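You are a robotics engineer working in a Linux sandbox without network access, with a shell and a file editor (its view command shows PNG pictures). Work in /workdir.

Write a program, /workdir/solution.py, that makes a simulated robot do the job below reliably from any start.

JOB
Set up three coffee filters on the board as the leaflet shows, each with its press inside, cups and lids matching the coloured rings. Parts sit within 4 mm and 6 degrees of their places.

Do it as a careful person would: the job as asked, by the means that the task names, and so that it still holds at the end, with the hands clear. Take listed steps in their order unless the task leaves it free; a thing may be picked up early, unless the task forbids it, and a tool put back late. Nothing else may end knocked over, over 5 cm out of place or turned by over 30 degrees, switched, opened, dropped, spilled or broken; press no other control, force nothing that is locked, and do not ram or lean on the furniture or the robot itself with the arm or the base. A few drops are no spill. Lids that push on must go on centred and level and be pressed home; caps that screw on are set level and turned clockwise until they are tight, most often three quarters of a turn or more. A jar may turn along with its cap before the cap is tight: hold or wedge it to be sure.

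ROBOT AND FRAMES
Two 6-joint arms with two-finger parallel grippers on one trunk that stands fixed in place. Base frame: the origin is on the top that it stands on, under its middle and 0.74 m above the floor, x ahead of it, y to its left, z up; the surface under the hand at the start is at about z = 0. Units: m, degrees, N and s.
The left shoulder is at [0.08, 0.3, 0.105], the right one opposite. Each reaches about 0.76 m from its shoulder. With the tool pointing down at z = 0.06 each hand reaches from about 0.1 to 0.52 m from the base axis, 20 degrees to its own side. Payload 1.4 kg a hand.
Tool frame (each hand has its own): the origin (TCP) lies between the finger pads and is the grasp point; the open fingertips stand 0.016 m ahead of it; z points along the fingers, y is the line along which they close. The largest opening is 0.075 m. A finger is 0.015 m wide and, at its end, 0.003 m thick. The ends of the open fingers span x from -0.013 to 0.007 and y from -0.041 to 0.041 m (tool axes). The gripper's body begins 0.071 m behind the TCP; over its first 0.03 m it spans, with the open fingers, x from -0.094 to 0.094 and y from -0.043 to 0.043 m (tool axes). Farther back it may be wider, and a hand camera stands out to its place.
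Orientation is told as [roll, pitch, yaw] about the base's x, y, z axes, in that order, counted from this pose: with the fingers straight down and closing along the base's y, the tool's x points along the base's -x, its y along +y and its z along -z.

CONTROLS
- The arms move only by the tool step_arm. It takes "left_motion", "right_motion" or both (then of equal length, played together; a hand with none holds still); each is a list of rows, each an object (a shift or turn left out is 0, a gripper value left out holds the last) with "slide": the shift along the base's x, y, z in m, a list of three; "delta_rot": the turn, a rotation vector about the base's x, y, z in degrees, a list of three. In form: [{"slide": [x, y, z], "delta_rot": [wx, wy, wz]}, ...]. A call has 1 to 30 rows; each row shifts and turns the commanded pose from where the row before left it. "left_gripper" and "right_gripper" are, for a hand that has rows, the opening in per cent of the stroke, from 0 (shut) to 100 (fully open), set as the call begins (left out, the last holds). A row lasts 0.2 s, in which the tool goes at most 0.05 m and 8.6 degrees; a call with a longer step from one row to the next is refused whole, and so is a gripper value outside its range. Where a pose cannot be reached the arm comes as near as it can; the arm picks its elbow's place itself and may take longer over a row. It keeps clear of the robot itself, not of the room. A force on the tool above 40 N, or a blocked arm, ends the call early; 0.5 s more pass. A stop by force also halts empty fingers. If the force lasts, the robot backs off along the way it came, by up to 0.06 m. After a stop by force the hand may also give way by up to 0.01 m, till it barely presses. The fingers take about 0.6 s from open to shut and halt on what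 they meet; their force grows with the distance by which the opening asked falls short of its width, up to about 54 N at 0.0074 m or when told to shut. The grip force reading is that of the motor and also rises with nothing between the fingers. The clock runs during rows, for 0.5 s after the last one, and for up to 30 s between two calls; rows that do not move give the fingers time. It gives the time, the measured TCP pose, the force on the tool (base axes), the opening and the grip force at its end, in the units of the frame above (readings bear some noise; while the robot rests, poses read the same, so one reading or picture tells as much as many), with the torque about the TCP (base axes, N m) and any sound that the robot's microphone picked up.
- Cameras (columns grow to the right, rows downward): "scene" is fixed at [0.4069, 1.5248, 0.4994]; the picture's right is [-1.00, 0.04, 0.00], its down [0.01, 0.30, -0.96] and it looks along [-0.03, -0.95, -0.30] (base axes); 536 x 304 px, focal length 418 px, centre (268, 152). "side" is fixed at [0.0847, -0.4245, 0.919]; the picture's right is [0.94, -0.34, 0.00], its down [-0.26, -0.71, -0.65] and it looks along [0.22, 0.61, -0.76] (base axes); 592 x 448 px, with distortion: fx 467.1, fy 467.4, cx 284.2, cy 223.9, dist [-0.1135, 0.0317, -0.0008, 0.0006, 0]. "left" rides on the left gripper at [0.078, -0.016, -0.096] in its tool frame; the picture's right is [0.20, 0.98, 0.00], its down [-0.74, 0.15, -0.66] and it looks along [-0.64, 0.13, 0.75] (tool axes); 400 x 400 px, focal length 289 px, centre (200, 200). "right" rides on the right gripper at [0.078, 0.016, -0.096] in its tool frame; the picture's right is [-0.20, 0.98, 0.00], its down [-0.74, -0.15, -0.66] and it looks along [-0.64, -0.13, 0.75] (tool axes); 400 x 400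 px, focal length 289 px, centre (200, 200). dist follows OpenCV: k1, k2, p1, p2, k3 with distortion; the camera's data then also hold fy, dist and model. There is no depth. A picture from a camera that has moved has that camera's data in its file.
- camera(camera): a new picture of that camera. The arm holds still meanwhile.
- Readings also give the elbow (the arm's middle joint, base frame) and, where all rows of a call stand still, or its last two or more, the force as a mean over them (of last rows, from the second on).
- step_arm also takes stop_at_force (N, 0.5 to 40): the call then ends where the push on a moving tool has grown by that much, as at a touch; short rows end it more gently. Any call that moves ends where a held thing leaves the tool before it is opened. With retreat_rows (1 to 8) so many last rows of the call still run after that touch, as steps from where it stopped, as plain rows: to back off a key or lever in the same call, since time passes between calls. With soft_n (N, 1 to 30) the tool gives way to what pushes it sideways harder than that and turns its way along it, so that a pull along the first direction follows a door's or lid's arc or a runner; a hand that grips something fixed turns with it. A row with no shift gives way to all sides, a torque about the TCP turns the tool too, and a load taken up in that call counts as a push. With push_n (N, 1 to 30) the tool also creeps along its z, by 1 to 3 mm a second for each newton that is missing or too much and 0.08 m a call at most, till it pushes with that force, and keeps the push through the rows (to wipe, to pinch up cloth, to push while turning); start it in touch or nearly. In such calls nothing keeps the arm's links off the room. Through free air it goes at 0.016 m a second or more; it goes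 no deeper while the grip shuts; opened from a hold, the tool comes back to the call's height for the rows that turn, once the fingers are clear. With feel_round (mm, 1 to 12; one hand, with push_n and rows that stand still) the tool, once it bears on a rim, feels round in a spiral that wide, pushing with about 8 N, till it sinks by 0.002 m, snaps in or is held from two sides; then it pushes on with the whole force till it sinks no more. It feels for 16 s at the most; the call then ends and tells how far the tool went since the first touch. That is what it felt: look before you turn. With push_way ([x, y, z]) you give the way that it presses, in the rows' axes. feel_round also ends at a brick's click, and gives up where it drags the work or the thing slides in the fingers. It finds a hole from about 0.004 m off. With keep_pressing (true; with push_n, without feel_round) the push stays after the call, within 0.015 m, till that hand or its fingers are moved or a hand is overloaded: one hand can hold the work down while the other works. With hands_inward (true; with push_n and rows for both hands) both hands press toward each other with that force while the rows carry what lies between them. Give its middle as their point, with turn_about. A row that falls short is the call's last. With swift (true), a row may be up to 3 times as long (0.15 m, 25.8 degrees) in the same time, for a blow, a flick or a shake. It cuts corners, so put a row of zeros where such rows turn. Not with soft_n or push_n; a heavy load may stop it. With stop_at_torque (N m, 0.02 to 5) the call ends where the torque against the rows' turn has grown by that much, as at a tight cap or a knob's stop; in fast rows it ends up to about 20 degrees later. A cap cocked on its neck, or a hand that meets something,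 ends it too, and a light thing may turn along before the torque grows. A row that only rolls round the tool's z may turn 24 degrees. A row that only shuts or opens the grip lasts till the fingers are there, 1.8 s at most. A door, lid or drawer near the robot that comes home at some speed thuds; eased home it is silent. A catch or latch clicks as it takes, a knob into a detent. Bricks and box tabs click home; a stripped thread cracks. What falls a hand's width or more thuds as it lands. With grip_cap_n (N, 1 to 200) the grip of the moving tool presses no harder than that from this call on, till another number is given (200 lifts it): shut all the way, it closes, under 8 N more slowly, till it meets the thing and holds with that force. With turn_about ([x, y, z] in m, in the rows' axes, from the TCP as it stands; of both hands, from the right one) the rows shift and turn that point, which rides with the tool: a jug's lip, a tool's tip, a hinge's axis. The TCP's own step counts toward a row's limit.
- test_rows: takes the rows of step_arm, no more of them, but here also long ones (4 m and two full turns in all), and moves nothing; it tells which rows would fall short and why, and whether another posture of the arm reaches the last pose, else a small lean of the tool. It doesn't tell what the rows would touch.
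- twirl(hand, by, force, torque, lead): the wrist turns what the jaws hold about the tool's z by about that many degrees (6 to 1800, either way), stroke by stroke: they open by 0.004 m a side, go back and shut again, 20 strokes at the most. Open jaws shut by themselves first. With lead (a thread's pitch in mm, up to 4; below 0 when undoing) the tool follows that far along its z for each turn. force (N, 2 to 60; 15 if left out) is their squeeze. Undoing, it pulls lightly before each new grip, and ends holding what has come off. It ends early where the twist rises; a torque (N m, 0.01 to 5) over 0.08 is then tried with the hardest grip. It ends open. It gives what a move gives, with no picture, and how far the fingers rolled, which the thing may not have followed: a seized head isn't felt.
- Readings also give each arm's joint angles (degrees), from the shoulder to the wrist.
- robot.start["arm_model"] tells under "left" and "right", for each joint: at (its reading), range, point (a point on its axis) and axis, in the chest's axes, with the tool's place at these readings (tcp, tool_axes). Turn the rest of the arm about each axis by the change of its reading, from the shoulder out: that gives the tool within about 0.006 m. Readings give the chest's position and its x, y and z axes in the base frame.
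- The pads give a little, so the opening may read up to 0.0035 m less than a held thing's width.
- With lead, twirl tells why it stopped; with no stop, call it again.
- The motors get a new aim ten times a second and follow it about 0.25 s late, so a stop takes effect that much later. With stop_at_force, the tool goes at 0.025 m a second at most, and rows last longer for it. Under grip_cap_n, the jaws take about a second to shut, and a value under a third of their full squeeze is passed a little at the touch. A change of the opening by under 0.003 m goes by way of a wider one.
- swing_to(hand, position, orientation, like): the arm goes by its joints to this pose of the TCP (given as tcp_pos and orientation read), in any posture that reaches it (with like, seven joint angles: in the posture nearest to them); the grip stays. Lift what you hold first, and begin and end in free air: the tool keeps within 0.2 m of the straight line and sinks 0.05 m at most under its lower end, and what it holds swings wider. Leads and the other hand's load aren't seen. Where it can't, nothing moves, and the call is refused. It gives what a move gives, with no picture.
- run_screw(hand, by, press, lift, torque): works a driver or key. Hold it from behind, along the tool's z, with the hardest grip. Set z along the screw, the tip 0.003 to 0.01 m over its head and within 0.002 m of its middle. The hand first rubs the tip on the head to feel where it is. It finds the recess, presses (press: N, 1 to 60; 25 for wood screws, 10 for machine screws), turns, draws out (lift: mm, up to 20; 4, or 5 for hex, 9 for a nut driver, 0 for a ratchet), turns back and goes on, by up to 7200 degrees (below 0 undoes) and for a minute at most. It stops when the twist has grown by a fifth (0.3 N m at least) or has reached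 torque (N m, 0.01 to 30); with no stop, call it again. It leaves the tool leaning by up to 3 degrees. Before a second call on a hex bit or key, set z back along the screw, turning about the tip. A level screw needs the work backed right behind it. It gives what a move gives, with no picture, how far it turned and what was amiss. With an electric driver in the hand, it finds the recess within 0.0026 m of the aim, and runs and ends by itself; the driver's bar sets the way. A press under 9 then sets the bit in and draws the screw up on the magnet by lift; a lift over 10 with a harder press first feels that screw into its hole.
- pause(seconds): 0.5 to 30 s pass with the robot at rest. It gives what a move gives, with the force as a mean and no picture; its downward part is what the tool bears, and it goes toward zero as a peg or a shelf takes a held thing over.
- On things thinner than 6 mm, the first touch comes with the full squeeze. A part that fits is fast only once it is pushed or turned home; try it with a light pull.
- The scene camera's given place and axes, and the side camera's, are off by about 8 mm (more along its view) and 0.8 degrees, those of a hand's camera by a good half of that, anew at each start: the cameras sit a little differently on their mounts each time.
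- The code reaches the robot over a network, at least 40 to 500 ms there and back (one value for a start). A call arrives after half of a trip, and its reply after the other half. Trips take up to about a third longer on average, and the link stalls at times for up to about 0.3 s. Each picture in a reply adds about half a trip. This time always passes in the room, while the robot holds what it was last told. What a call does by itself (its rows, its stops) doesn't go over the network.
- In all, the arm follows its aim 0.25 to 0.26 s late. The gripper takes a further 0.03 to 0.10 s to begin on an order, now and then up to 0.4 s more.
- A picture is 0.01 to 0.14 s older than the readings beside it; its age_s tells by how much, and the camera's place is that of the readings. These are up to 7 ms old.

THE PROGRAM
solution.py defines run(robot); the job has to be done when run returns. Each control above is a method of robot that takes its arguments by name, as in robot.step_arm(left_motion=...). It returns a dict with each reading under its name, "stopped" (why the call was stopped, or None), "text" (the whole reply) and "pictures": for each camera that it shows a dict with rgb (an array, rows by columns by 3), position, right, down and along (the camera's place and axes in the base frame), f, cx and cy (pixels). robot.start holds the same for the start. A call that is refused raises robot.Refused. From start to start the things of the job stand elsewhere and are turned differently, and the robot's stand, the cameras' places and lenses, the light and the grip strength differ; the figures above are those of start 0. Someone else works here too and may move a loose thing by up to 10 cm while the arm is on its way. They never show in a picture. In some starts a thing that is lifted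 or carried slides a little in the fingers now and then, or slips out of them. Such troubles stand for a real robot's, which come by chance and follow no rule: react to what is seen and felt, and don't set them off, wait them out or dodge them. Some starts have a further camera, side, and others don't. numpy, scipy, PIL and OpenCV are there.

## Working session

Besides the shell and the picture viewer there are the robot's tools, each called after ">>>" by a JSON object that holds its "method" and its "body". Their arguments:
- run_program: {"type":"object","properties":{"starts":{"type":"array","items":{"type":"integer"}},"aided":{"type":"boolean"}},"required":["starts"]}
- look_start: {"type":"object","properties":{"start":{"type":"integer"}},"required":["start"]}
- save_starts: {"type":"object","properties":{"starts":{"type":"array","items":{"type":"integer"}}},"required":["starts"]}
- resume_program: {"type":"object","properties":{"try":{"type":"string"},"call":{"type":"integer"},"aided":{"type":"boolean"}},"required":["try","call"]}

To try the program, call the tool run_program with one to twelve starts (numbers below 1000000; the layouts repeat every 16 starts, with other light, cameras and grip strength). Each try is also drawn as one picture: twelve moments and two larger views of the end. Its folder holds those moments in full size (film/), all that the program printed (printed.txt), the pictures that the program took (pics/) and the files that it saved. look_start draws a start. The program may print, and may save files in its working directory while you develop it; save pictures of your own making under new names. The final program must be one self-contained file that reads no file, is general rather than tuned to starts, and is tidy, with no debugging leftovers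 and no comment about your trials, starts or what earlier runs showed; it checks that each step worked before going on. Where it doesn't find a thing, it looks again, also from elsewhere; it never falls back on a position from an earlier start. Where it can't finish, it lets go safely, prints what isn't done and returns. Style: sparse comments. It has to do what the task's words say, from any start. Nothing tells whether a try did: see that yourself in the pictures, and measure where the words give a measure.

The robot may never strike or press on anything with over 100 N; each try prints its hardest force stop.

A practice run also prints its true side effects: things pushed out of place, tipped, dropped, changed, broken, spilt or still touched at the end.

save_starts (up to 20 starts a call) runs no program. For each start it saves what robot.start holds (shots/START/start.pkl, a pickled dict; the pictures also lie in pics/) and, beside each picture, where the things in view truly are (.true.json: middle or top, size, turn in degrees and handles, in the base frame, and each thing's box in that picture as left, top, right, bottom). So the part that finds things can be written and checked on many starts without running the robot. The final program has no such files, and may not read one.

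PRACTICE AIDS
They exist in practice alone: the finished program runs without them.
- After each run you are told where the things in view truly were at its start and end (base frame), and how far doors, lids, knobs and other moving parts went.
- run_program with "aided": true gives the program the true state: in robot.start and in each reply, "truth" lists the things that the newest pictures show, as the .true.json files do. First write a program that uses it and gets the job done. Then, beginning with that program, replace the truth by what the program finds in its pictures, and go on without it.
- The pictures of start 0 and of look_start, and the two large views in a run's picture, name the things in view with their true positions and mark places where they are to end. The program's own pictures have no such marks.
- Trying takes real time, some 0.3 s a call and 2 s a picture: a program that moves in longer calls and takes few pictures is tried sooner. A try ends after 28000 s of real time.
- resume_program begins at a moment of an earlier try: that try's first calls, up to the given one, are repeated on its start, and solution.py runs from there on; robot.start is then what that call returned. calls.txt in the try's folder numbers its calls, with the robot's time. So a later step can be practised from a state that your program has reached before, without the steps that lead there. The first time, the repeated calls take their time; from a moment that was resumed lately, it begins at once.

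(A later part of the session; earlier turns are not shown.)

```bash
cd /workdir; sed -n 970,1400p solution.py
```

```text
def hand_balls(width, lens):
    """Points with radii that cover the hand, in the tool frame."""
    balls = [(0.085, lens[1] + y, -0.107, 0.02) for y in (-0.009, 0.009)] + [(0.04, lens[1] / 2, -0.125, 0.02)]
    balls += [(-0.0445, 0, z, 0.045) for z in (-0.11, -0.15, -0.19)]
    for side in (-1, 1):
        for z in (0.015, 0, -0.015, -0.03, -0.046, -0.062):
            far, thick = (np.interp(-z, -FINGER[:, 0], FINGER[:, k]) for k in (1, 2))
            balls += [(x, side * (width + thick) / 2, z, thick / 2 * (z < 0)) for x in (FINGER_EDGE, far)]
        balls += [(x, side * y, -0.082, 0.018) for x in (-0.078, -0.045, -0.012) for y in (0.02, 0.055)]
    return np.array(balls)


def box_distance(X, middle, axes, half):
    d = abs((X - middle) @ axes) - half
    return norm(np.maximum(d, 0)) + np.minimum(d.max(-1), 0)


def rod_distance(X, a, b):
    along = np.clip(dot(X - a, b - a) / dot(b - a, b - a), 0, 1)[..., None]
    return norm(X - a - along * (b - a))


class Planner:
    """Chooses postures and ways that keep clear of everything known."""

    def __init__(self, world, sight):
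        self.world, self.sight, self.foot = world, sight, world.chain.foot
        self.random, self.barred, self.area = np.random.default_rng(0), np.zeros((0, 6)), None

    def columns(self, skip):
        """Obstacles as cylinders: pose, radius, bottom, top."""
        trunk, pole, other_arm = upright(np.zeros(3)), upright(-0.03 * EX), upright(self.foot * [1, -1, 1])
        columns = [(*trunk, 0.056, 0, 0.075), (*trunk, 0.024, 0, 0.12), (*pole, 0.03, 0, 1), (*other_arm, 0.09, 0, 0.5)]
        for thing in self.world.things:
            if thing.found and thing not in skip:
                columns += [(*self.world.pose(thing), *bulk) for bulk in thing.shape.bulk]
        return np.array(columns)

    def distance(self, X, skip):
        """How far points are from the obstacles, the board and the leaflet behind it."""
        c = self.columns(skip)
        foot, axis, (radius, bottom, top) = c[:, :3], c[:, 3:6], c[:, 6:].T
        along = X @ axis.T - dot(foot, axis)
        out = np.sqrt(abs(dot(X, X)[..., None] - 2 * X @ foot.T + dot(foot, foot) - along ** 2)) - radius
        over = np.maximum(along - top, bottom - along)
        d = np.where((out > 0) & (over > 0), np.hypot(out, over), np.maximum(out, over)).min(-1)
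        board = self.sight.board()
        if board:
            middle, axes = board
            d = np.minimum(d, box_distance(X, middle + 0.31 * axes[:, 1], axes, [0.36, 0.14, 0.28]))
            d = np.minimum(d, box_distance(X, middle, axes, BOARD))
        return d

    def clearance(self, q, width, skip=(), load=None):
        """The least gap round the hand and arm at each posture; load is points in the tool frame."""
        p, R, joints, _ = self.world.tool(q)
        balls = hand_balls(width, self.world.lens)
        if load is not None:
            balls = np.r_[balls, np.c_[load, 0 * load[:, 0]]]
        hand = p[:, None] + balls[:, :3] @ R.transpose(0, 2, 1)
        shoulder, elbow, knuckle = (joints[:, k, None] for k in (1, 2, 3))
        X = np.concatenate([hand, elbow + np.linspace(0, 1, 5)[:, None] * (knuckle - elbow)], 1)
        gap = np.minimum(self.distance(X, skip), X[..., 2]) - np.r_[balls[:, 3], [0.045] * 5]
        own = np.min([rod_distance(hand, shoulder, elbow) - 0.036,
                      rod_distance(hand, self.foot, self.foot + 0.09 * UP) - 0.042,
                      box_distance(hand, self.foot, np.eye(3), [0.036, 0.1, 0.02])], 0) - balls[:, 3]
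        if load is not None:
            own = np.c_[own, self.mount_distance(hand[:, -len(load):])]
        return np.min([gap.min(1), own.min(1), np.maximum(self.leeway(q, width), 0.002)], 0)

    def mount_distance(self, X):
        """How far points are from the space over the arm's base plate, where a load would catch."""
        return box_distance(X, self.foot, np.eye(3), [0.03, 0.112, 0.06])

    def lift(self, part, foot, R):
        """The shift that takes a part out of its seat, off the table, or out from beside the base plate."""
        grasp, crowding = part.grasp, part.shape.radius + 0.008 - self.mount_distance(foot)
        if foot[2] > 0.015:
            return grasp.hover(part.base) * UP
        if crowding > -0.012:
            return 0.014 * UP + unit((foot - self.foot) * [1, 1, 0]) * max(crowding, 0)
        return 0.6 * grasp.away(R)

    def leeway(self, q, width):
        """How far the arm, as it reads its own posture, is from refusing to come nearer to the robot."""
        p, R, joints, _ = self.world.chain.forward(q)
        side = np.sign(self.world.lens[1])
        camera = [(0.079, 0.02 * side, -0.115, 0.024), (0.06, 0.012 * side, -0.116, 0.022)]
        jaw = np.array([(-0.001, width / 2 - 0.006, 0.003, 0.02), (-0.013, width / 2 + 0.007, -0.058, 0.03),
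                        (-0.075, 0.045, -0.056, 0.022)])
        balls = np.vstack([camera, jaw, jaw * [1, -1, 1, 1]])
        X, shoulder = p[:, None] + balls[:, :3] @ R.transpose(0, 2, 1), joints[:, 1, None]
        gap = np.min([box_distance(X, self.foot, np.eye(3), [0.028, 0.106, 0.053]), norm(X - shoulder) - 0.041,
                      rod_distance(X, shoulder, joints[:, 2, None]) - 0.038,
                      box_distance(X, 0, np.eye(3), [0.03, 0.028, 0.076]),
                      rod_distance(X, 0.034 * EX, UP - 0.335 * EX) - 0.019], 0) - balls[:, 3]
        return np.minimum(gap.min(1) + 0.002, 0.12 * norm(q[:, None] - self.barred).min(1, initial=9) - 0.006)

    def bar(self, postures):
        """Keeps later plans away from postures that the arm would not or could not take."""
        self.barred = np.vstack([self.barred, postures])

    def cost(self, poses, R, width, skip):
        """The price of passing through tool places with the axes R; infinite where it can't."""
        q, room = self.world.joints(np.array(poses), R)
        room = room.min(0)
        gap = np.full(room.shape, -1.0)
        able = room > 1.5 * DEG
        if able.any():
            gap[able] = np.min([self.clearance(each[able], width, skip) for each in q], 0)
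        cost = (np.maximum(0.022 - gap, 0) / 0.007) ** 2 + (np.maximum(7 * DEG - room, 0) / (3 * DEG)) ** 2
        return np.where(gap > 0.003, cost, np.inf)

    def headings(self, place):
        return heading(place - self.foot) + TURNS

    def grips(self, pose):
        """The tool's axes for holding a part, by tilt from the part's axis and turn round it."""
        return swing(UP, pose[3:]) @ tool_axes(self.headings(pose[:3]), TILTS[:, None])

    def pick_costs(self, part, pose):
        grasp, R = part.grasp, self.grips(pose)
        p = grasp.tcp(pose, R)
        poses = [p, p + self.lift(part, pose[:3], R), p + grasp.away(R)]
        return self.cost(poses, R, grasp.opening, [part, part.base]) + TURN_COSTS

    def place_costs(self, part, base, R, p):
        """Costs of setting a part down from the tool poses R, p."""
        grasp = part.grasp
        poses = [p, p + grasp.hover(base) * UP, p + grasp.away(R)]
        return self.cost(poses, R, grasp.release, [part, base] if base and part.kind == 'press' else [part])

    def upright_costs(self, part, base, foot):
        R = self.grips(upright(foot))
        return self.place_costs(part, base, R, part.grasp.tcp(upright(foot), R)) + TURN_COSTS

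    def seat(self, part, base):
        """Where a part's foot belongs: on its base, and as near the ring's middle as that allows."""
        below = self.world.place(base)
        inward = np.clip((self.world.place(base.root()) - below) * [0.5, 0.5, 0], -0.7 * MM, 0.7 * MM)
        return below + inward + part.grasp.seat * UP

    def transfer(self, part, base):
        """The tool's axes for taking a part, and a spot on the table if it must be taken anew."""
        if part.toppled():
            return self.righting(part), None
        pose, (least, most) = self.world.pose(part), part.grasp.tilts
        pick = self.pick_costs(part, pose)
        final = self.upright_costs(part, base, self.seat(part, base)).min(1) + ((TILTS / DEG - 22) / 10) ** 2
        final[(TILTS < least) | (TILTS > most)] = np.inf
        total, spot = pick.min(1) + final, None
        if total.min() > 12:
            best = total.min()
            for place in self.free_spots(part):
                onward = (self.pick_costs(part, upright(place)).min(1) + final).min()
                if onward < 10:
                    costs = pick.min(1) + self.upright_costs(part, None, place).min(1) + onward + 8 + TILTS
                    if costs.min() < best:
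                        best, total, spot = costs.min(), costs, place
        if not np.isfinite(total.min()):
            return None, None
        k = np.argmin(total)
        return self.grips(pose)[k, np.argmin(pick[k])], spot

    def righting(self, part):
        """The tool's axes for taking a toppled part across its width, leaning toward its top."""
        pose, grasp = self.world.pose(part), part.grasp
        R = tool_axes(heading(pose[3:]) + np.array([[0], [np.pi]]), np.linspace(*grasp.tilts, 27)).reshape(-1, 3, 3)
        p = grasp.tcp(pose, R)
        slant = np.arccos(-R[:, :, 2] @ pose[3:])
        costs = self.cost([p, p + grasp.away(R)], R, grasp.opening, [part]) + slant / (3 * DEG)
        return R[np.argmin(costs)] if np.isfinite(costs.min()) else None

    def free_spots(self, part):
        """Roomy places on the table among the parts, near the given one and easy to reach."""
        foot = self.world.place(part) * [1, 1, 0]
        grid = corners([np.arange(0, 0.7, 0.02), np.arange(-0.6, 0.6, 0.02), [0.0]])
        grid = grid[(grid[:, :2] @ self.area[:, :2].T + self.area[:, 2]).max(1) < 0.03]
        room = np.minimum(self.distance(grid + 0.005 * UP, [part]), norm(grid - self.foot) - 0.15)
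        awkward = np.maximum(abs(norm(grid - self.foot) - 0.39) - 0.1, 0)
        score = np.minimum(room, 0.11) - 0.1 * norm(grid - foot) - 0.5 * awkward
        spots = []
        for i in np.argsort(-score):
            if room[i] > 0.06 and len(spots) < 6 and all(norm(grid[i] - s) > 0.06 for s in spots):
                spots.append(grid[i])
        return spots

    def stretch_costs(self, a, b, width, skip, load, up, doubts):
        """The price of going straight by the joints from each a to each b."""
        s = np.linspace(0, 1, 14)[:, None, None]
        q = a + s * (b - a)
        gap = self.clearance(q.reshape(-1, 6), width, skip, load).reshape(q.shape[:2])
        p, R = self.world.chain.forward(q)[:2]
        length = norm(np.diff(p, axis=0)).sum(0) + 0.08 * norm(b - a)
        risk = (np.maximum(0.035 - gap, 0) / 0.008) ** 2
        for thing in doubts:
            place = self.world.place(thing)
            low = np.maximum(thing.shape.height + 0.05 - p[..., 2], 0) * (norm((p - place)[..., :2]) < 0.18)
            risk += (low / 0.008) ** 2
        if load is not None:
            risk += 5 * np.interp(box_distance(p * [1, 1, 0], *self.sight.board(), BOARD), [0.02, 0.05], [1, 0])
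        cost = length * (1 + risk.mean(0))
        free = gap[1:-1].min(0) > np.minimum(0.004 + 0.025 * length, np.minimum(gap[0], gap[-1]) - 0.001)
        if up is not None:
            leans = lean(R @ up)
            free &= leans.max(0) < leans[[0, -1]].max(0, initial=6 * DEG) + 3 * DEG
        return np.where(free, cost, np.inf), length

    def route(self, start, goal, width, skip, load, up, doubts):
        """Postures from start to goal. The load's axis up stays upright; doubts may have been moved."""
        args = width, skip, load, up, doubts
        (direct,), (length,) = self.stretch_costs(start[None], goal[None], *args)
        if direct < 1.6 * length + 0.1:
            return [goal]
        best, way = direct, [goal]
        for scatter in (0.02, 0.06, 0.12):
            first, last = (self.vias(q, up, scatter, width, skip, load) for q in (start, goal))
            out = self.stretch_costs(np.broadcast_to(start, first.shape), first, *args)[0]
            home = self.stretch_costs(last, np.broadcast_to(goal, last.shape), *args)[0]
            i, j = np.nonzero(np.isfinite(out[:, None] + home))
            some = self.random.permutation(len(i))[:150]
            if len(some):
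                i, j = i[some], j[some]
                costs = out[i] + self.stretch_costs(first[i], last[j], *args)[0] + home[j]
                k = np.argmin(costs)
                if costs[k] < best:
                    best, way = costs[k], [first[i[k]], last[j[k]], goal]
            if best < 3 * length + 0.6:
                break
        return way if np.isfinite(best) else None

    def vias(self, q, up, scatter, width, skip, load):
        """The posture itself and some in free air above and round it."""
        p, R = self.world.tool(q)[:2]
        n = 200
        shift = self.random.normal(0, scatter, (n, 3)) * [1, 1, 0]
        shift[:, 2] = self.random.uniform(min(p[2], 0.15), max(0.29, p[2] + 0.03), n) - p[2]
        turn = rot(self.random.normal(0, 5 * scatter, (n, 1)) * UP) @ R
        if up is None:
            turn = turn @ rot(self.random.normal(0, 0.1 + scatter, (n, 1)) * EY)
        vias, room = self.world.joints(p + shift, turn)
        vias = vias[room > 2 * DEG][:40]
        return np.r_[q[None], vias[self.clearance(vias, width, skip, load) > 0.015][:18]] if len(vias) else q[None]


class Lookout:
    """Chooses views from above that show the most of where wanted things may be."""
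    GRID = corners([np.arange(-0.05, 0.86, 0.025), np.arange(-0.8, 0.81, 0.025), [0.0]])

    def __init__(self, planner):
        self.world, self.sight, self.planner = planner.world, planner.sight, planner
        free = np.pad(~self.sight.hand_mask(hand_hulls(0)), 1)
        self.room = cv2.distanceTransform(np.uint8(free), cv2.DIST_L2, 3)
        self.unseen = np.ones(len(self.GRID))

    def chance(self, q, X):
        """How likely a part at each point X is to be made out from each posture."""
        p, R = self.world.tool(q)[:2]
        (lens, lens_axes), pic = self.world.mount(), self.sight.pic
        rays = X + 0.03 * UP - (p + R @ lens)[:, None]
        Y = rays @ R @ lens_axes
        depth = np.maximum(Y[..., 2], 0.01)
        uv = np.clip(Y[..., :2] / depth[..., None] * pic.f + pic.centre + 1, 0, pic.size + 1).astype(int)
        whole = self.room[uv[..., 1], uv[..., 0]] * depth / pic.f > 0.055
        return whole * np.interp(norm(rays), [0.35, 0.7], [0.8, 0.2]) * np.interp(lean(-unit(rays)), [0.3, 1], [1, 0.4])

    def looked(self, q):
        self.unseen *= 1 - self.chance(q[None], self.GRID)[0]

    def best(self, q, wanted, places):
        """The next posture from which to look for wanted things, and at places."""
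        world, random, n = self.world, self.planner.random, 400
        board, odds = self.sight.board(), 0
        wide = np.exp(-0.5 * (norm(self.GRID - (board[0] if board else world.chain.foot + 0.3 * EX)) / 0.3) ** 2)
        for thing in wanted:
            apart = norm((self.GRID - world.place(thing))[:, :2])
            near = np.exp(-0.5 * (apart / (0.06 + 0.004 * thing.misses)) ** 2) * thing.found
            each = (near + 0.005 * wide) * self.unseen * self.sight.workspace(self.GRID)
            odds = odds + each / each.sum()
        X = np.array(places + list(self.GRID if wanted else []))
        odds = np.r_[np.ones(len(places)), odds if wanted else []]

        turn, shoulder, height, side, roll = random.uniform([-100, -35, 58, 28, 90], [75, 25, 95, 52, 116], (n, 5)).T
        flip = random.choice([-1, 1], n)
        views = np.c_[turn, shoulder, height - shoulder, np.full(n, 84), 90 - flip * side, flip * roll] * DEG
        views = views[(self.planner.clearance(views, 0) > 0.04) & (world.tool(views)[0][:, 2] > 0.24)]
        return views[np.argmax(self.chance(views, X) @ odds * np.exp(-0.08 * norm(views - q)))]


def tumbles(pic, shape, places, blocked):
    """Poses, leaning or lying, in which the picture shows a shape resting near one of the places."""
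    field, found = pic.coarse * ~blocked[..., None], []
    far, half = np.mean(norm(places - pic.eye)), shape.height / 2
    outlines = [shape.outline(far * np.sin(a), half + far * np.cos(a), pic.f / far) for a in np.arange(2, 180, 4) * DEG]
    outlines = np.array([rows[np.linspace(0, len(rows) - 1, 48).astype(int), :6] for rows in outlines])
    axes = np.array([rot(turn * UP) @ rot(tilt * DEG * EY) @ UP for tilt in (*range(0, 75, 12), shape.lying, 179)
                     for turn in np.linspace(0, 2 * np.pi, int(36 * np.sin(tilt * DEG)) + 1, endpoint=False)])
    shifts = corners([np.arange(-0.025, 0.026, 0.0025)] * 2 + [[0.0]])
    for place in places:
        ray = place + half * UP - pic.eye
        feet = pic.eye + np.outer(place[2] + shape.under(lean(axes)) - pic.eye[2], ray / ray[2]) - half * axes
        across = unit(cross(axes, -ray))
        R = np.stack([cross(across, axes), across, axes], 1)
        rows = outlines[(np.arccos(-0.999 * axes @ unit(ray)) / (4 * DEG)).astype(int)]
        X, tangents = feet[:, None] + rows[..., :3] @ R, rows[..., 3:] @ R
        uv, normal, _ = pic.geometry(X.reshape(-1, 3), tangents.reshape(-1, 3))
        moves = pic.project(feet[0] + shifts)[0] - pic.project(feet[0])[0]
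        score = pic.agreement(np.float32(uv) + np.float32(moves[:, None]), np.float32(normal), field)
        score = score.reshape(len(moves), -1, 48).mean(2)
        for k in np.argsort(-score.max(0))[:3]:
            found.append((score[:, k].max(), np.r_[feet[k] + shifts[np.argmax(score[:, k])], axes[k]]))
    return [pose for _, pose in sorted(found, key=lambda f: -f[0])]


def milky(pic, pose):
    """Whether a glass at this pose would hold bright milk, over a darker foot if it shows its side."""
    sight = unit(pic.eye - pose[:3])
    R, side = frame_of(pose, sight), abs(sight @ axis_of(pose)) < 0.5
    X = np.array([(20 * side, y, z) for z in (15, 3) for y in (-10, 0, 10)]) * MM @ R.T + pose[:3]
    _, saturation, (milk, foot) = np.median(np.reshape(pic.colours(pic.project(X)[0]), (3, 2, 3)), 2)
    return saturation[0] < 0.35 and milk > 0.8 and (not side or foot < milk - 0.2)


def wears(pic, thing, fit):
    """Whether what lies inside a fitted outline has the colour of the thing."""
    if thing.kind == 'glass':
        return milky(pic, fit.pose)
    hue, saturation, value = pic.colours(0.85 * fit.uv + 0.15 * fit.uv.mean(0))
    if thing.colour:
        return np.mean((np.searchsorted(HUES, hue) == COLOURS.index(thing.colour)) & (saturation > 0.4)) > 0.4
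    return np.mean((saturation < 0.3) & (value > 0.4)) > 0.5


class Hunt:
    """The search for a lost part that may have dropped into a seat, or lean or lie on anything."""

    def __init__(self, planner, thing):
        self.planner, self.sight, self.world, self.thing = planner, planner.sight, planner.world, thing
        self.views, self.lead = [], None
        self.bases = [t for t in self.world.of_kind(BASES[thing.kind])
                      if t.root().kind == 'ring' and not self.world.stacked(t.root(), thing.kind)]

    def explained(self):
        """A mask of the hand and of the edges of the known things."""
        sight = self.sight
        mask = np.uint8(sight.hand_mask(sight.hulls))
        for thing in self.world.things:
            if thing.found and thing is not self.thing:
                for uv in Outline(sight.pic, thing.shape, self.world.pose(thing), sight.hider(thing)).uv.round():
                    cv2.circle(mask, uv.astype(int).tolist(), 2, 1, -1)
        return mask > 0

    def landings(self):
        """Places in view on the table, the board and the stacks, round where the part was lost."""
        world, (middle, axes), lost = self.world, self.sight.board(), self.world.place(self.thing)
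        table = lost * [1, 1, 0] + corners([np.arange(-0.35, 0.36, 0.05)] * 2 + [[0.0]])
        board = table[(abs((table - middle) @ axes) < BOARD + 0.02).all(1)] + BOARD[2] * UP
        places = np.vstack([table, board, *(world.place(t) + t.shape.height * UP for t in world.things if t.base)])
        near = norm((places - lost)[:, :2]) < 0.1 + 0.01 * self.thing.misses
        return places[near & self.sight.pic.inside(places, 10) & self.sight.workspace(places)]

    def possible(self, pose):
        """Whether the part would be neither in the table nor in anything else."""
        shape = self.thing.shape
        core = pose[:3] + np.outer([0.25, 0.5, 0.75], shape.height * pose[3:])
        gap = self.planner.distance(core, [self.thing, *self.bases] if self.thing.kind == 'press' else [self.thing])
        flat = [self.world.place(t) for t in self.world.things if t.kind in ('press', 'lid') and t.found]
        if self.thing.kind == 'glass' and any(norm((core[1] - place)[:2]) < 0.025 for place in flat):
            return False
        return gap.min() > -4 * MM and core[1, 2] - shape.under(lean(pose[3:]))[0] > -12 * MM

    def judge(self, pose, spread, borrowed=0.5):
        """How well all views agree on the part near a pose, how many show it, and the pose refined.

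        A view counts against the pose if over the share borrowed of the outline belongs to known things.
        """
        thing, qualities = self.thing, []
        least = 0.35 if thing.kind == 'glass' else 0.45
        for pic, hidden, known in self.views[::-1]:
            fit = Fit(pic, thing.shape, pose, spread + doubt(1.2, 1, 1), hidden)
            if fit.share > 0.55:
                real = fit.support > 20 and wears(pic, thing, fit) and pic.sample(fit.uv, known).mean() <= borrowed
                qualities.append(fit.quality if real else 0)
                if max(qualities) < least or len(qualities) == 5:
                    break
                if qualities[-1] > least:
                    H, S = fit.rows, spread
                    gain = S @ H.T @ np.linalg.inv(H @ (S + doubt(1, 1, 0.5)) @ H.T + np.eye(len(H)))
                    pose, spread = pose + gain @ (fit.values + H @ (fit.pose - pose)), S - gain @ H @ S
        pose = np.r_[pose[:3], axis_of(pose)]
        return np.mean(qualities) if qualities and self.possible(pose) else 0, len(qualities), pose

    def convincing(self, quality, pose):
        """Glass is faint, but little else looks like one that stands or lies on the table."""
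        if self.thing.kind != 'glass':
            return quality > 0.76
        shape, tilt = self.thing.shape, lean(pose[3:])
        on_table = abs(pose[2] + shape.height / 2 * pose[5] - shape.under(tilt)[0]) < 8 * MM
        if on_table and abs(tilt - shape.lying * DEG) < 10 * DEG:
            return quality > 0.42
        return quality > (0.6 if on_table and tilt < 5 * DEG else 0.72)

    def look(self):
        """Tries poses from the newest picture, and takes one over once three views have shown it."""
        world, thing, pic = self.world, self.thing, self.sight.pic
        places, known = self.landings(), self.explained()
        self.views.append((pic, self.sight.hider(thing), np.float32(known)))
        poses = [fit.pose for _, colour, _, fit in self.sight.sightings([thing.kind]) if colour == thing.colour]
        poses += tumbles(pic, thing.shape, places, known) if len(places) else []
        poses = [pose for pose in poses if thing.kind != 'glass' or milky(pic, pose)]
        guesses = [(pose, vague(pose[:3], pic.eye, 0.02, 4)) for pose in poses[:16]]
        guesses += [(pose, doubt(4, 4, 4)) for pose in (self.lead, world.pose(thing)) if pose is not None]
        seats = [upright(world.place(t) + GRASPS[thing.kind].seat * UP) for t in self.bases]
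        in_seats = [self.judge(pose, doubt(1.5, 0.7, 1.5), borrowed=1) for pose in seats]
        verdicts = [v for v in in_seats if v[0] > 0.85] or in_seats + [self.judge(*guess) for guess in guesses]
        ranked = [(quality + 0.02 * (count - lean(pose[3:])), count, pose)
                  for quality, count, pose in verdicts if self.convincing(quality, pose)]
        _, count, self.lead = max(ranked, key=lambda v: v[0], default=(0, 0, None))
        if count >= 3:
            world.put(thing, self.lead, doubt(2, 2, 2))
            thing.hits, thing.fallen = 2, True
            thing.base = next((t for t in self.bases if norm((world.place(t) - self.lead[:3])[:2]) < 0.012
                               and thing.colour in (None, t.root().colour)), None)


class Setback(Exception):
    """A step didn't work; the part in question is tried again from the beginning."""
```

```bash
cd /workdir; sed -n 1400,1931p solution.py
```

```text
class Arm:
    """Moves one arm. A joint only turns once its aim leads it by more than its friction band."""
    BAND = np.array([[-0.3, -0.45, -0.5, -0.55, -0.35, -0.35], [0.25, 0.35, 0.35, 0.3, 0.2, 0.25]]) * DEG

    def __init__(self, robot, hand):
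        self.robot, self.hand = robot, hand
        self.chain = Chain(robot.start, hand)
        self.aim_pose = read_pose(robot.start, hand)
        self.aim = self.q = self.chain.inverse(*self.aim_pose)[0]
        self.way = np.zeros(6)
        self.usual, self.band, self.centred = self.BAND.copy(), self.BAND.copy(), np.zeros(6, bool)
        self.stopped, self.adrift = None, True
        self.width = robot.start[hand + '_gripper_width']

    def rows(self, postures):
        rows, (p, R) = [], self.aim_pose
        for next_p, next_R in zip(*self.chain.forward(np.array(postures))[:2]):
            rows.append({'slide': (next_p - p).tolist(), 'delta_rot': (rotvec(next_R @ R.T) / DEG).tolist()})
            p, R = next_p, next_R
        return rows

    def refuses(self, postures):
        """The numbers of the postures that the arm would fall short of."""
        try:
            reply = self.robot.test_rows(**{self.hand + '_motion': self.rows(postures)})
        except self.robot.Refused:
            return [len(postures) // 2]
        short = re.search(r'fall short: row ([\d, ]+)', reply['text'])
        return [int(n) - 1 for n in re.findall(r'\d+', short[1])] if short else []

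    def play(self, postures, width=None, **options):
        """Runs one row for each posture; tells whether all of them ran."""
        if width is not None:
            options[self.hand + '_gripper'] = float(np.clip(100 * width / STROKE, 0, 100))
        run_up = np.linspace(self.aim, postures[0], int(norm(postures[0] - self.aim) / (4 * DEG)) + 2)[1:-1]
        postures = [*run_up, *postures]
        for i in range(0, len(postures), 30):
            part = postures[i:i + 30]
            try:
                reply = self.robot.step_arm(**{self.hand + '_motion': self.rows(part)}, **options)
            except self.robot.Refused as refusal:
                self.stopped = str(refusal)
                return False
            self.read(reply)
            short = reply['stopped'] or 'out of reach' in reply['text']
            self.aim = self.q + self.band.mean(0) if short else part[-1]
            self.aim_pose = self.chain.forward(self.aim)[:2]
            if short or self.adrift:
                self.anchor(reply)
            if short:
                self.centred, self.stopped = np.zeros(6, bool), reply['stopped']
                return False
        return True

    def read(self, reply):
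        before, self.q = self.q, self.chain.inverse(*read_pose(reply, self.hand))[0]
        self.width = reply[self.hand + '_gripper_width']
        self.way = np.clip(self.way + (self.q - before) / (0.12 * DEG), -1, 1)

    def anchor(self, reply):
        """A call that ends early leaves the commanded pose unknown; this sets it outright."""
        p, R = self.aim_pose
        angles = Rotation.from_matrix(R @ TOOL_DOWN).as_euler('xyz', degrees=True)
        try:
            self.read(self.robot.swing_to(hand=self.hand, position=p.tolist(), orientation=angles.tolist(),
                                          like=list(reply[self.hand + '_joint angles'])))
            self.adrift = False
        except self.robot.Refused:
            self.adrift = True

    def paced(self, way, pace, rows=None):
        """A posture for each row along the way, starting and ending gently."""
        nodes = np.array([self.q, *way])
        s = np.linspace(0, len(way), 20 * len(way) + 1)
        q = np.stack([np.interp(s, np.arange(len(nodes)), column) for column in nodes.T], 1)
        p, R = self.chain.forward(q)[:2]
        turn = norm(rotvec(R[1:] @ R[:-1].transpose(0, 2, 1)))
        along = np.r_[0, np.cumsum(np.maximum(norm(np.diff(p, axis=0)), 0.28 * turn) + 1e-9)]
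        n = min(int(np.ceil(along[-1] / pace)), (rows or 999) - 4)
        speed = np.minimum(3, np.minimum(np.arange(n + 4), np.arange(n + 4)[::-1]) + 1) if n > 1 else np.ones(1)
        return np.stack([np.interp(np.cumsum(speed) / speed.sum() * along[-1], along, column) for column in q.T], 1)

    def follow(self, way, pace=0.03, width=None, **options):
        """Goes through postures by the joints; tells whether it got to the end."""
        start = at = turned = self.q
        aims, direction, band = [], np.zeros(6), self.band
        rest = np.where(self.centred, np.clip(self.aim - start, *band), band.mean(0))
        for q in self.paced(way, pace):
            goes = abs(q - at) > 0.04 * DEG
            turned = np.where(goes & (np.sign(q - at) != direction), at, turned)
            direction, at = np.where(goes, np.sign(q - at), direction), np.where(goes, q, at)
            aims.append(at + np.select([direction < 0, direction > 0], band, rest))
        aims = np.clip(aims, *(self.chain.limits + [0.3 * DEG, -0.3 * DEG]).T)
        if not self.play([*aims, aims[-1]], width, **options):
            return not self.stopped and norm(self.aim_pose[0] - self.chain.forward(way[-1])[0]) < 6 * MM
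        side, far = direction == np.array([[-1], [1]]), abs(at - turned) > 1.5 * DEG
        lead = self.aim - self.q
        drift = 0.15 * (side & far) * (within(lead, self.usual, DEG) - self.usual)
        self.usual = within(self.usual + drift, self.BAND, 0.7 * DEG)
        change = (side * (lead - band)).sum(0) * np.where(abs(self.q - start) < 0.05 * DEG, 1, 0.7)
        # With the elbow nearly straight the lead is mostly noise.
        change[1:4] *= np.interp(self.q[2], [30 * DEG, 55 * DEG], [0.4, 1])
        self.band = within(band + np.where(side, change, change * np.where(far, 0.5, 0.2)), self.usual, 0.9 * DEG)
        self.way, self.centred = np.where(far, direction, self.way), direction == 0
        return True

    def grip(self, width, rows=4, **options):
        return self.play([self.aim] * rows, width, **options)


SURVEY = np.array([[-70, -15, 80, 84, 50, 114], [-45, 5, 60, 84, 50, 114], [-20, -5, 68, 84, 50, 114],
                   [5, -15, 80, 84, 50, 114], [30, -5, 68, 84, 50, 114], [52, -25, 90, 84, 50, 114]]) * DEG
SQUEEZE = 25


class Worker:
    """One arm with what it knows of the table."""

    def __init__(self, robot, hand):
        self.robot, self.hand, self.arm = robot, hand, Arm(robot, hand)
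        self.world = World(self.arm.chain, hand)
        self.sight = Sight(self.world)
        self.planner = Planner(self.world, self.sight)
        self.sight.take(robot.start['pictures'][hand], self.arm.q, self.arm.way, self.arm.width)

    def rise(self):
        self.arm.follow([np.r_[self.arm.q[0], np.array([-5, 85, 84, 90]) * DEG, self.arm.q[5]]])

    def park(self):
        self.arm.follow([np.array([-40, -20, 95, 84, 90, 0]) * DEG], width=STROKE)

    def look(self, discover=()):
        data = self.robot.camera(camera=self.hand)['pictures'][self.hand]
        self.sight.take(data, self.arm.q, self.arm.way, self.arm.width)
        if self.sight.held:
            self.sight.watch_grip()
        self.sight.track()
        if discover:
            self.sight.discover(discover)
        return self.sight.seen

    def tool(self):
        return self.world.tool(self.arm.q, self.arm.way)[:2]

    def lose(self, place):
        """The held part has left the fingers over a place and must be found again."""
        part = self.sight.held
        self.sight.let_go(place * [1, 1, 0], None)
        part.misses, part.fallen = 2, True
        self.world.loosen(part, doubt(5, 1, 1))

    def check(self, done):
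        held = self.sight.held
        if held and self.arm.width < held.grasp.width - 6 * MM:
            p, R = self.tool()
            self.lose(p + R @ self.sight.in_tool()[0])
            raise Setback(f'the {held} slipped out')
        if not done:
            self.planner.bar(self.arm.q)
            raise Setback('the arm was stopped')

    def travel(self, goal, width=None, beyond=(), target=None):
        """Goes to a posture by a free way, unless it or the postures beyond are out of reach."""
        held, load, up = self.sight.held, None, None
        if held:
            foot, up = self.sight.in_tool()
            a, radius = np.arange(8) * np.pi / 4, held.shape.bulk[0, 0]
            load = foot + radius * np.c_[np.cos(a), np.sin(a), 0 * a] @ swing(UP, up).T
        doubts = [t for t in self.world.things if t is target or t.found and t.misses]
        for _ in range(4):
            way = self.planner.route(self.arm.q, goal, max(width or 0, self.arm.width), [held], load, up, doubts)
            if way is None:
                break
            postures = np.array([*self.arm.paced(way, 0.04, 24), *beyond])
            refused = self.arm.refuses(postures)
            if not refused:
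                self.check(self.arm.follow(way, 0.022 if held else 0.035, width))
                return True
            self.planner.bar(postures[refused])
            if refused[-1] >= len(postures) - len(beyond) - 1:
                return False
        self.planner.bar(goal)
        return False

    def slide(self, p, R, pace=0.01):
        """Takes the tool along a straight line to its true pose p, R."""
        here, axes = self.tool()
        s = np.linspace(0, 1, int(norm(p - here) / 0.015) + 2)[1:, None]
        way, room = self.world.joints(here + s * (p - here), rot(s * rotvec(R @ axes.T)) @ axes, self.arm.way)
        self.check(room.min() > -1 * DEG and self.arm.follow(list(way), pace))

    def levers(self, point):
        """A point of the tool, and how each joint moves it."""
        p, R, points, axes = self.world.tool(self.arm.q, self.arm.way)
        return p + R @ point, cross(axes, p + R @ point - points)

    def trim(self, point, goal, tolerance, tries=5):
        """Brings a point of the tool to goal by the first three joints; gives what is left."""
        for attempt in range(tries + 1):
            place, levers = self.levers(point)
            error, J = goal - place, levers[:3]
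            if norm(error / tolerance) < 1 or attempt == tries:
                return error
            step = np.linalg.solve(J @ J.T + 1e-4 * np.eye(3), J @ error)
            step[abs(step) * norm(J) < 0.35 * min(tolerance)] = 0
            self.check(self.arm.follow([self.arm.q + np.r_[step, 0, 0, 0]], 0.005))

    def sink(self, point, level):
        """Lowers a point of the tool by the shoulder alone: the other joints' friction can't lead it astray."""
        for _ in range(2):
            place, levers = self.levers(point)
            if place[2] > level + 1 * MM:
                self.check(self.arm.follow([self.arm.q + np.eye(6)[1] * (level - place[2]) / levers[1, 2]], 0.004))

    def finds_board(self, views):
        """Looks for the board from above, and tells whether it lies on this arm's side."""
        for goal in views:
            self.arm.follow([goal], 0.035, 0)
            self.look(SHAPES)
            rings = [self.world.place(t) for t in self.world.of_kind('ring') if t.found]
            if rings:
                return np.mean(rings, 0)[1] * self.arm.chain.foot[1] > 0
        return False

    def survey(self):
        """Finds all the things; if some stay missing, others may have been mistaken, so it begins anew."""
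        for attempt in range(3):
            lookout = Lookout(self.planner)
            for thing in self.world.things if attempt else ():
                thing.found = False
            for goal in SURVEY if attempt else SURVEY[[1, 0, 3, 4, 5]]:
                self.arm.follow([goal], 0.035, 0)
                self.look(SHAPES)
                lookout.looked(self.arm.q)
            missing = self.search(lookout, 16)
            if not missing:
                self.planner.area = ConvexHull([self.world.place(t)[:2] for t in self.world.things]).equations
                return
        raise Setback('not to be found: ' + ', '.join(map(str, missing)))

    def search(self, lookout, views):
        """Looks from ever new places till each loose thing has been seen twice; gives those still wanted."""
        world, hunts = self.world, {}
        for view in range(views + 1):
            wanted = [t for t in world.things if not t.base and (not t.found or t.misses > 1 or t.hits < 2)]
            if not wanted or view == views:
                return wanted
            for thing in wanted:
                thing.misses += 1
            leads = {t: world.place(t) for t in wanted if t.found and t.hits == 1 and t.misses < 3}
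            leads.update({t: hunts[t].lead[:3] for t in wanted if t in hunts and hunts[t].lead is not None})
            if self.travel(lookout.best(self.arm.q, [t for t in wanted if t not in leads], list(leads.values())), 0):
                self.look(SHAPES)
                lookout.looked(self.arm.q)
                for thing in wanted if self.planner.area is not None else ():
                    if thing.kind in GRASPS and thing.misses > (2 if thing.fallen else 8):
                        hunts.setdefault(thing, Hunt(self.planner, thing)).look()

    def inspect(self, parts):
        """Looks at parts on the board from above; gives those that it could not make out."""
        lookout, parts = Lookout(self.planner), list(parts)
        for _ in range(3):
            if parts and self.travel(lookout.best(self.arm.q, [], [self.world.place(t) for t in parts]), 0):
                seen = self.look()
                parts = [t for t in parts if t not in seen]
        return parts

    def posture(self, p, R):
        return self.world.joints(p, R)[0]

    def approach(self, part, base):
        """Brings the open hand before a part; gives its axes, and a spot if the part needs a second grip."""
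        planned = self.world.pose(part)
        grasp = part.grasp = grasp_for(part.kind, planned[3:])
        for _ in range(30):
            R, spot = self.planner.transfer(part, base)
            if R is None:
                break
            p = grasp.tcp(planned, R)
            lift = self.planner.lift(part, planned[:3], R)
            beyond = self.posture(np.array([p + grasp.away(R) / 2, p - 1.5 * MM * UP, p + lift]), R)
            if self.travel(self.posture(p + grasp.away(R), R), grasp.opening, beyond, part):
                if part not in self.look():
                    part.misses += 2
                    raise Setback(f'the {part} is not where it was')
                if norm((self.world.pose(part) - planned) * np.repeat([1, 0.07], 3)) > 8 * MM:
                    raise Setback(f'the {part} has moved')
                return R, spot
        self.planner.barred = self.planner.barred[:0]
        part.misses += 2
        raise Setback(f'the {part} is out of reach')

    def pick(self, part, R):
        grasp, world, base = part.grasp, self.world, part.base
        try:
            self.slide(grasp.tcp(world.pose(part), R), R)
            self.look()
            if part.misses:
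                part.misses += 1
                raise Setback(f'the {part} is not between the fingers')
            error = self.trim(grasp.point, grasp.target(world.pose(part)), np.full(3, grasp.slack))
            if norm(error) > 3 * grasp.slack:
                raise Setback(f'the fingers did not get round the {part}')
            self.arm.grip(0, 6, grip_cap_n=SQUEEZE)
            if abs(self.arm.width - grasp.width) > 5 * MM:
                raise Setback(f'the {part} was not caught')
        except Setback:
            self.leave(part, grasp.release if base else grasp.opening)
            raise
        lift = self.planner.lift(part, world.place(part), R)
        self.sight.seize(part, self.arm.q, self.arm.way)
        self.look()
        self.slide(self.tool()[0] + lift, self.tool()[1])
        self.look()

    def carry_pose(self, foot, R, most=np.pi):
        """The tool pose near the axes R at which the held part stands upright at foot."""
        place, up = self.sight.bearing(most)
        axis = R @ up
        R = rot(unit(cross(axis, UP)) * lean(axis)[..., None]) @ R
        return foot - apply(R, place), R

    def carry(self, base, seat, most=np.pi, turn_costs=TURN_COSTS):
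        """Takes the held part to a place over its seat."""
        part, planner = self.sight.held, self.planner
        grasp, R = part.grasp, self.tool()[1]
        turns = planner.headings(seat) - heading(cross(R[:, 1], UP))
        poses, axes = self.carry_pose(seat, rot(turns[:, None] * UP) @ R, most)
        for _ in range(8):
            costs = planner.place_costs(part, base, axes, poses) + turn_costs
            if not np.isfinite(costs.min()):
                break
            p, R = poses[np.argmin(costs)], axes[np.argmin(costs)]
            beyond = self.posture(np.array([p - 4 * MM * UP, p + grasp.away(R)]), R)
            if self.travel(self.posture(p + grasp.hover(base) * UP, R), None, beyond):
                return
        raise Setback(f'no posture to set the {part} down')

    def line_up(self, mouth):
        """Holds the part where the shoulder will swing it through mouth(), by pictures that show both."""
        part, rise = self.sight.held, 7 * MM
        for attempt in range(6):
            point, before = self.sight.in_tool()[0], self.arm.q
            lever, shoulder = self.levers(point)[1][1], self.world.tool(before)[3][1]
            goal, tip = mouth() + lever / lever[2] * rise, rot(shoulder * rise / lever[2])
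            if not attempt or lean(self.world.axis(part) @ tip) > 2.5 * DEG:
                R = tip @ self.carry_pose(goal, self.tool()[1])[1]
                self.slide(goal - R @ point, R)
            if attempt:
                error = self.trim(point, goal, np.array([0.8, 0.8, 2]) * MM)
                if norm(error) > 7 * MM:
                    raise Setback(f'the {part} is held up')
            if self.arm.q is before:
                break
            self.look()

    def lower(self, seat, depth):
        """Sets the held part on its seat; tells whether it got there."""
        part, point = self.sight.held, self.sight.in_tool()[0]
        deep = depth > 9 * MM
        self.sink(point, seat()[2] + (depth - 4 * MM if deep else -0.5 * MM))
        if deep and norm((self.levers(point)[0] - seat())[:2]) < 2.5 * MM:
            for left in np.arange(depth - 14 * MM, 3 * MM, -12 * MM).tolist() + [1 * MM]:
                self.slide(*self.carry_pose(seat() + left * UP, self.tool()[1]), 0.005)
            self.sink(point, seat()[2] - 0.5 * MM)
        self.look()
        error = self.world.place(part) - seat()
        return norm(error[:2]) < 2.4 * MM and error[2] < 2.5 * MM

    def place(self, base, spot):
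        part = self.sight.held
        grasp, world = part.grasp, self.world

        def seat():
            return self.planner.seat(part, base) if base else spot

        for _ in range(5):
            self.carry(base, seat())
            self.look()
            if base and base.misses:
                base.misses += 2
                raise Setback(f'the {base} is not where it was')
            if part not in self.sight.seen or lean(world.axis(part)) > 7 * DEG:
                continue
            try:
                self.line_up(lambda: seat() + (grasp.depth(base) - 2 * MM) * UP)
                if self.lower(seat, grasp.depth(base)) or not base:
                    break
            except Setback as trouble:
                if not self.sight.held:
                    raise
                print(trouble)
            p, R = self.tool()
            self.slide(p + (seat()[2] + grasp.hover(base) - (p + R @ self.sight.in_tool()[0])[2]) * UP, R)
        else:
            raise Setback(f'the {part} does not go into its place')
        self.arm.grip(grasp.release)
        self.sight.let_go(np.r_[world.place(part)[:2], seat()[2]], base)
        self.leave(part, grasp.release)

    def tip_up(self, spot, most):
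        """Sets the held part down as nearly upright as a hand that leans by most can, and lets it settle.

        Should it fall back, it then lies across the arm's way, where it is easier to take.
        """
        part = self.sight.held
        self.carry(None, spot, most, ((abs(TURNS) - 80 * DEG) / (20 * DEG)) ** 2)
        self.look()
        self.slide(*self.carry_pose(spot + 1 * MM * UP, self.tool()[1], most), 0.005)
        self.arm.grip(STROKE)
        self.lose(spot)
        self.leave(part, STROKE)

    def leave(self, part, width):
        if self.arm.width < width - 2 * MM:
            self.arm.grip(width)
        p, R = self.tool()
        self.slide(p + part.grasp.away(R), R, 0.012)
        self.look()

    def put_aside(self):
        """Sets a held part down on a free spot, or failing that by feel where it is."""
        part = self.sight.held
        spots = self.planner.free_spots(part) if part else []
        ways = [(spot, None) for spot in spots[:3] if not part.toppled()]
        for spot, most in ways + [(spot, most * DEG) for most in (50, 42) for spot in spots]:
            try:
                if self.sight.held:
                    self.tip_up(spot, most) if most else self.place(None, spot)
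            except Setback as trouble:
                print(trouble)
        if self.sight.held:
            p, R = self.tool()
            drop = (p + R @ self.sight.in_tool()[0])[2] * UP
            way = [self.posture(p - share * drop, R) for share in np.linspace(0.2, 1, 5)]
            self.arm.follow(way, 0.005, stop_at_force=12)
            self.arm.grip(STROKE)
            self.lose(p)
            self.leave(part, STROKE)

    def seated(self, part):
        if part is None or part.misses > 1 and part.kind != 'press':
            return False
        pose, below = self.world.pose(part), self.world.place(part.base)
        off = max(norm((pose[:3] - place)[:2]) for place in (below, self.world.place(part.root())))
        high = pose[2] - below[2] - GRASPS[part.kind].seat
        return off < 3.2 * MM and abs(high) < 3 * MM and lean(axis_of(pose)) < 4 * DEG

    def recover(self):
        """Frees the hand and finds whatever has gone missing."""
        self.put_aside()
        gone = self.inspect(t for t in self.world.things if t.base and t.misses > 1 and t.kind != 'press')
        if gone:
            self.search(Lookout(self.planner), 12)
        for thing in gone:
            if thing.misses > 1:
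                thing.base, thing.fallen = None, True
        return self.search(Lookout(self.planner), 30)

    def set_up(self, kind, ring):
        world = self.world
        for _ in range(12):
            if self.seated(world.stacked(ring, kind)):
                return
            try:
                missing = self.recover()
                base = world.stacked(ring, BASES[kind])
                if missing:
                    print('not to be found: ' + ', '.join(map(str, missing)))
                if base is None or missing:
                    break
                loose = [t for t in world.of_kind(kind) if not t.base and t.colour in (None, ring.colour)]
                part = world.stacked(ring, kind) or min(loose, key=lambda t: norm(world.place(t) - world.place(ring)))
                R, spot = self.approach(part, base)
                self.pick(part, R)
                if not part.toppled():
                    self.place(base if spot is None else None, spot)
            except Setback as trouble:
                print(trouble)
        if not self.seated(world.stacked(ring, kind)):
            raise Setback(f'gave up on the {kind} of the {ring}')

    def work(self):
        rings = self.world.of_kind('ring')
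        self.survey()
        for kind in GRASPS:
            for ring in rings:
                self.set_up(kind, ring)
            for part in self.inspect(self.world.of_kind(kind)):
                part.misses += 2
            for ring in rings:
                self.set_up(kind, ring)

    def withdraw(self):
        """Sets down whatever is held and takes the hand up, clear of everything."""
        self.put_aside()
        for goal in sorted(SURVEY, key=lambda q: norm(q - self.arm.q)):
            if self.tool()[0][2] > 0.23 or self.travel(goal):
                break

    def undone(self):
        return [f'{kind} on the {ring}' for kind in GRASPS for ring in self.world.of_kind('ring')
                if not self.seated(self.world.stacked(ring, kind))]


def nearest_worker(robot):
    """The arm on whose side the board lies; the other one is parked."""
    workers = [Worker(robot, hand) for hand in ('left', 'right')]
    for worker in workers:
        worker.rise()
    for views in (SURVEY[2:4], SURVEY):
        for worker, other in (workers, workers[::-1]):
            other.park()
            if worker.finds_board(views):
                return worker
    return None


def run(robot):
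    worker = nearest_worker(robot)
    if worker is None:
        print('Not done: the board was not found.')
        return
    for stage in (worker.work, worker.withdraw):
        try:
            stage()
        except Exception as trouble:  # Whatever ends the work, the hand still lets go and withdraws.
            print(trouble)
    undone = worker.undone()
    print('Not done: ' + ', '.join(undone) if undone else 'All three filters are set up.')
```

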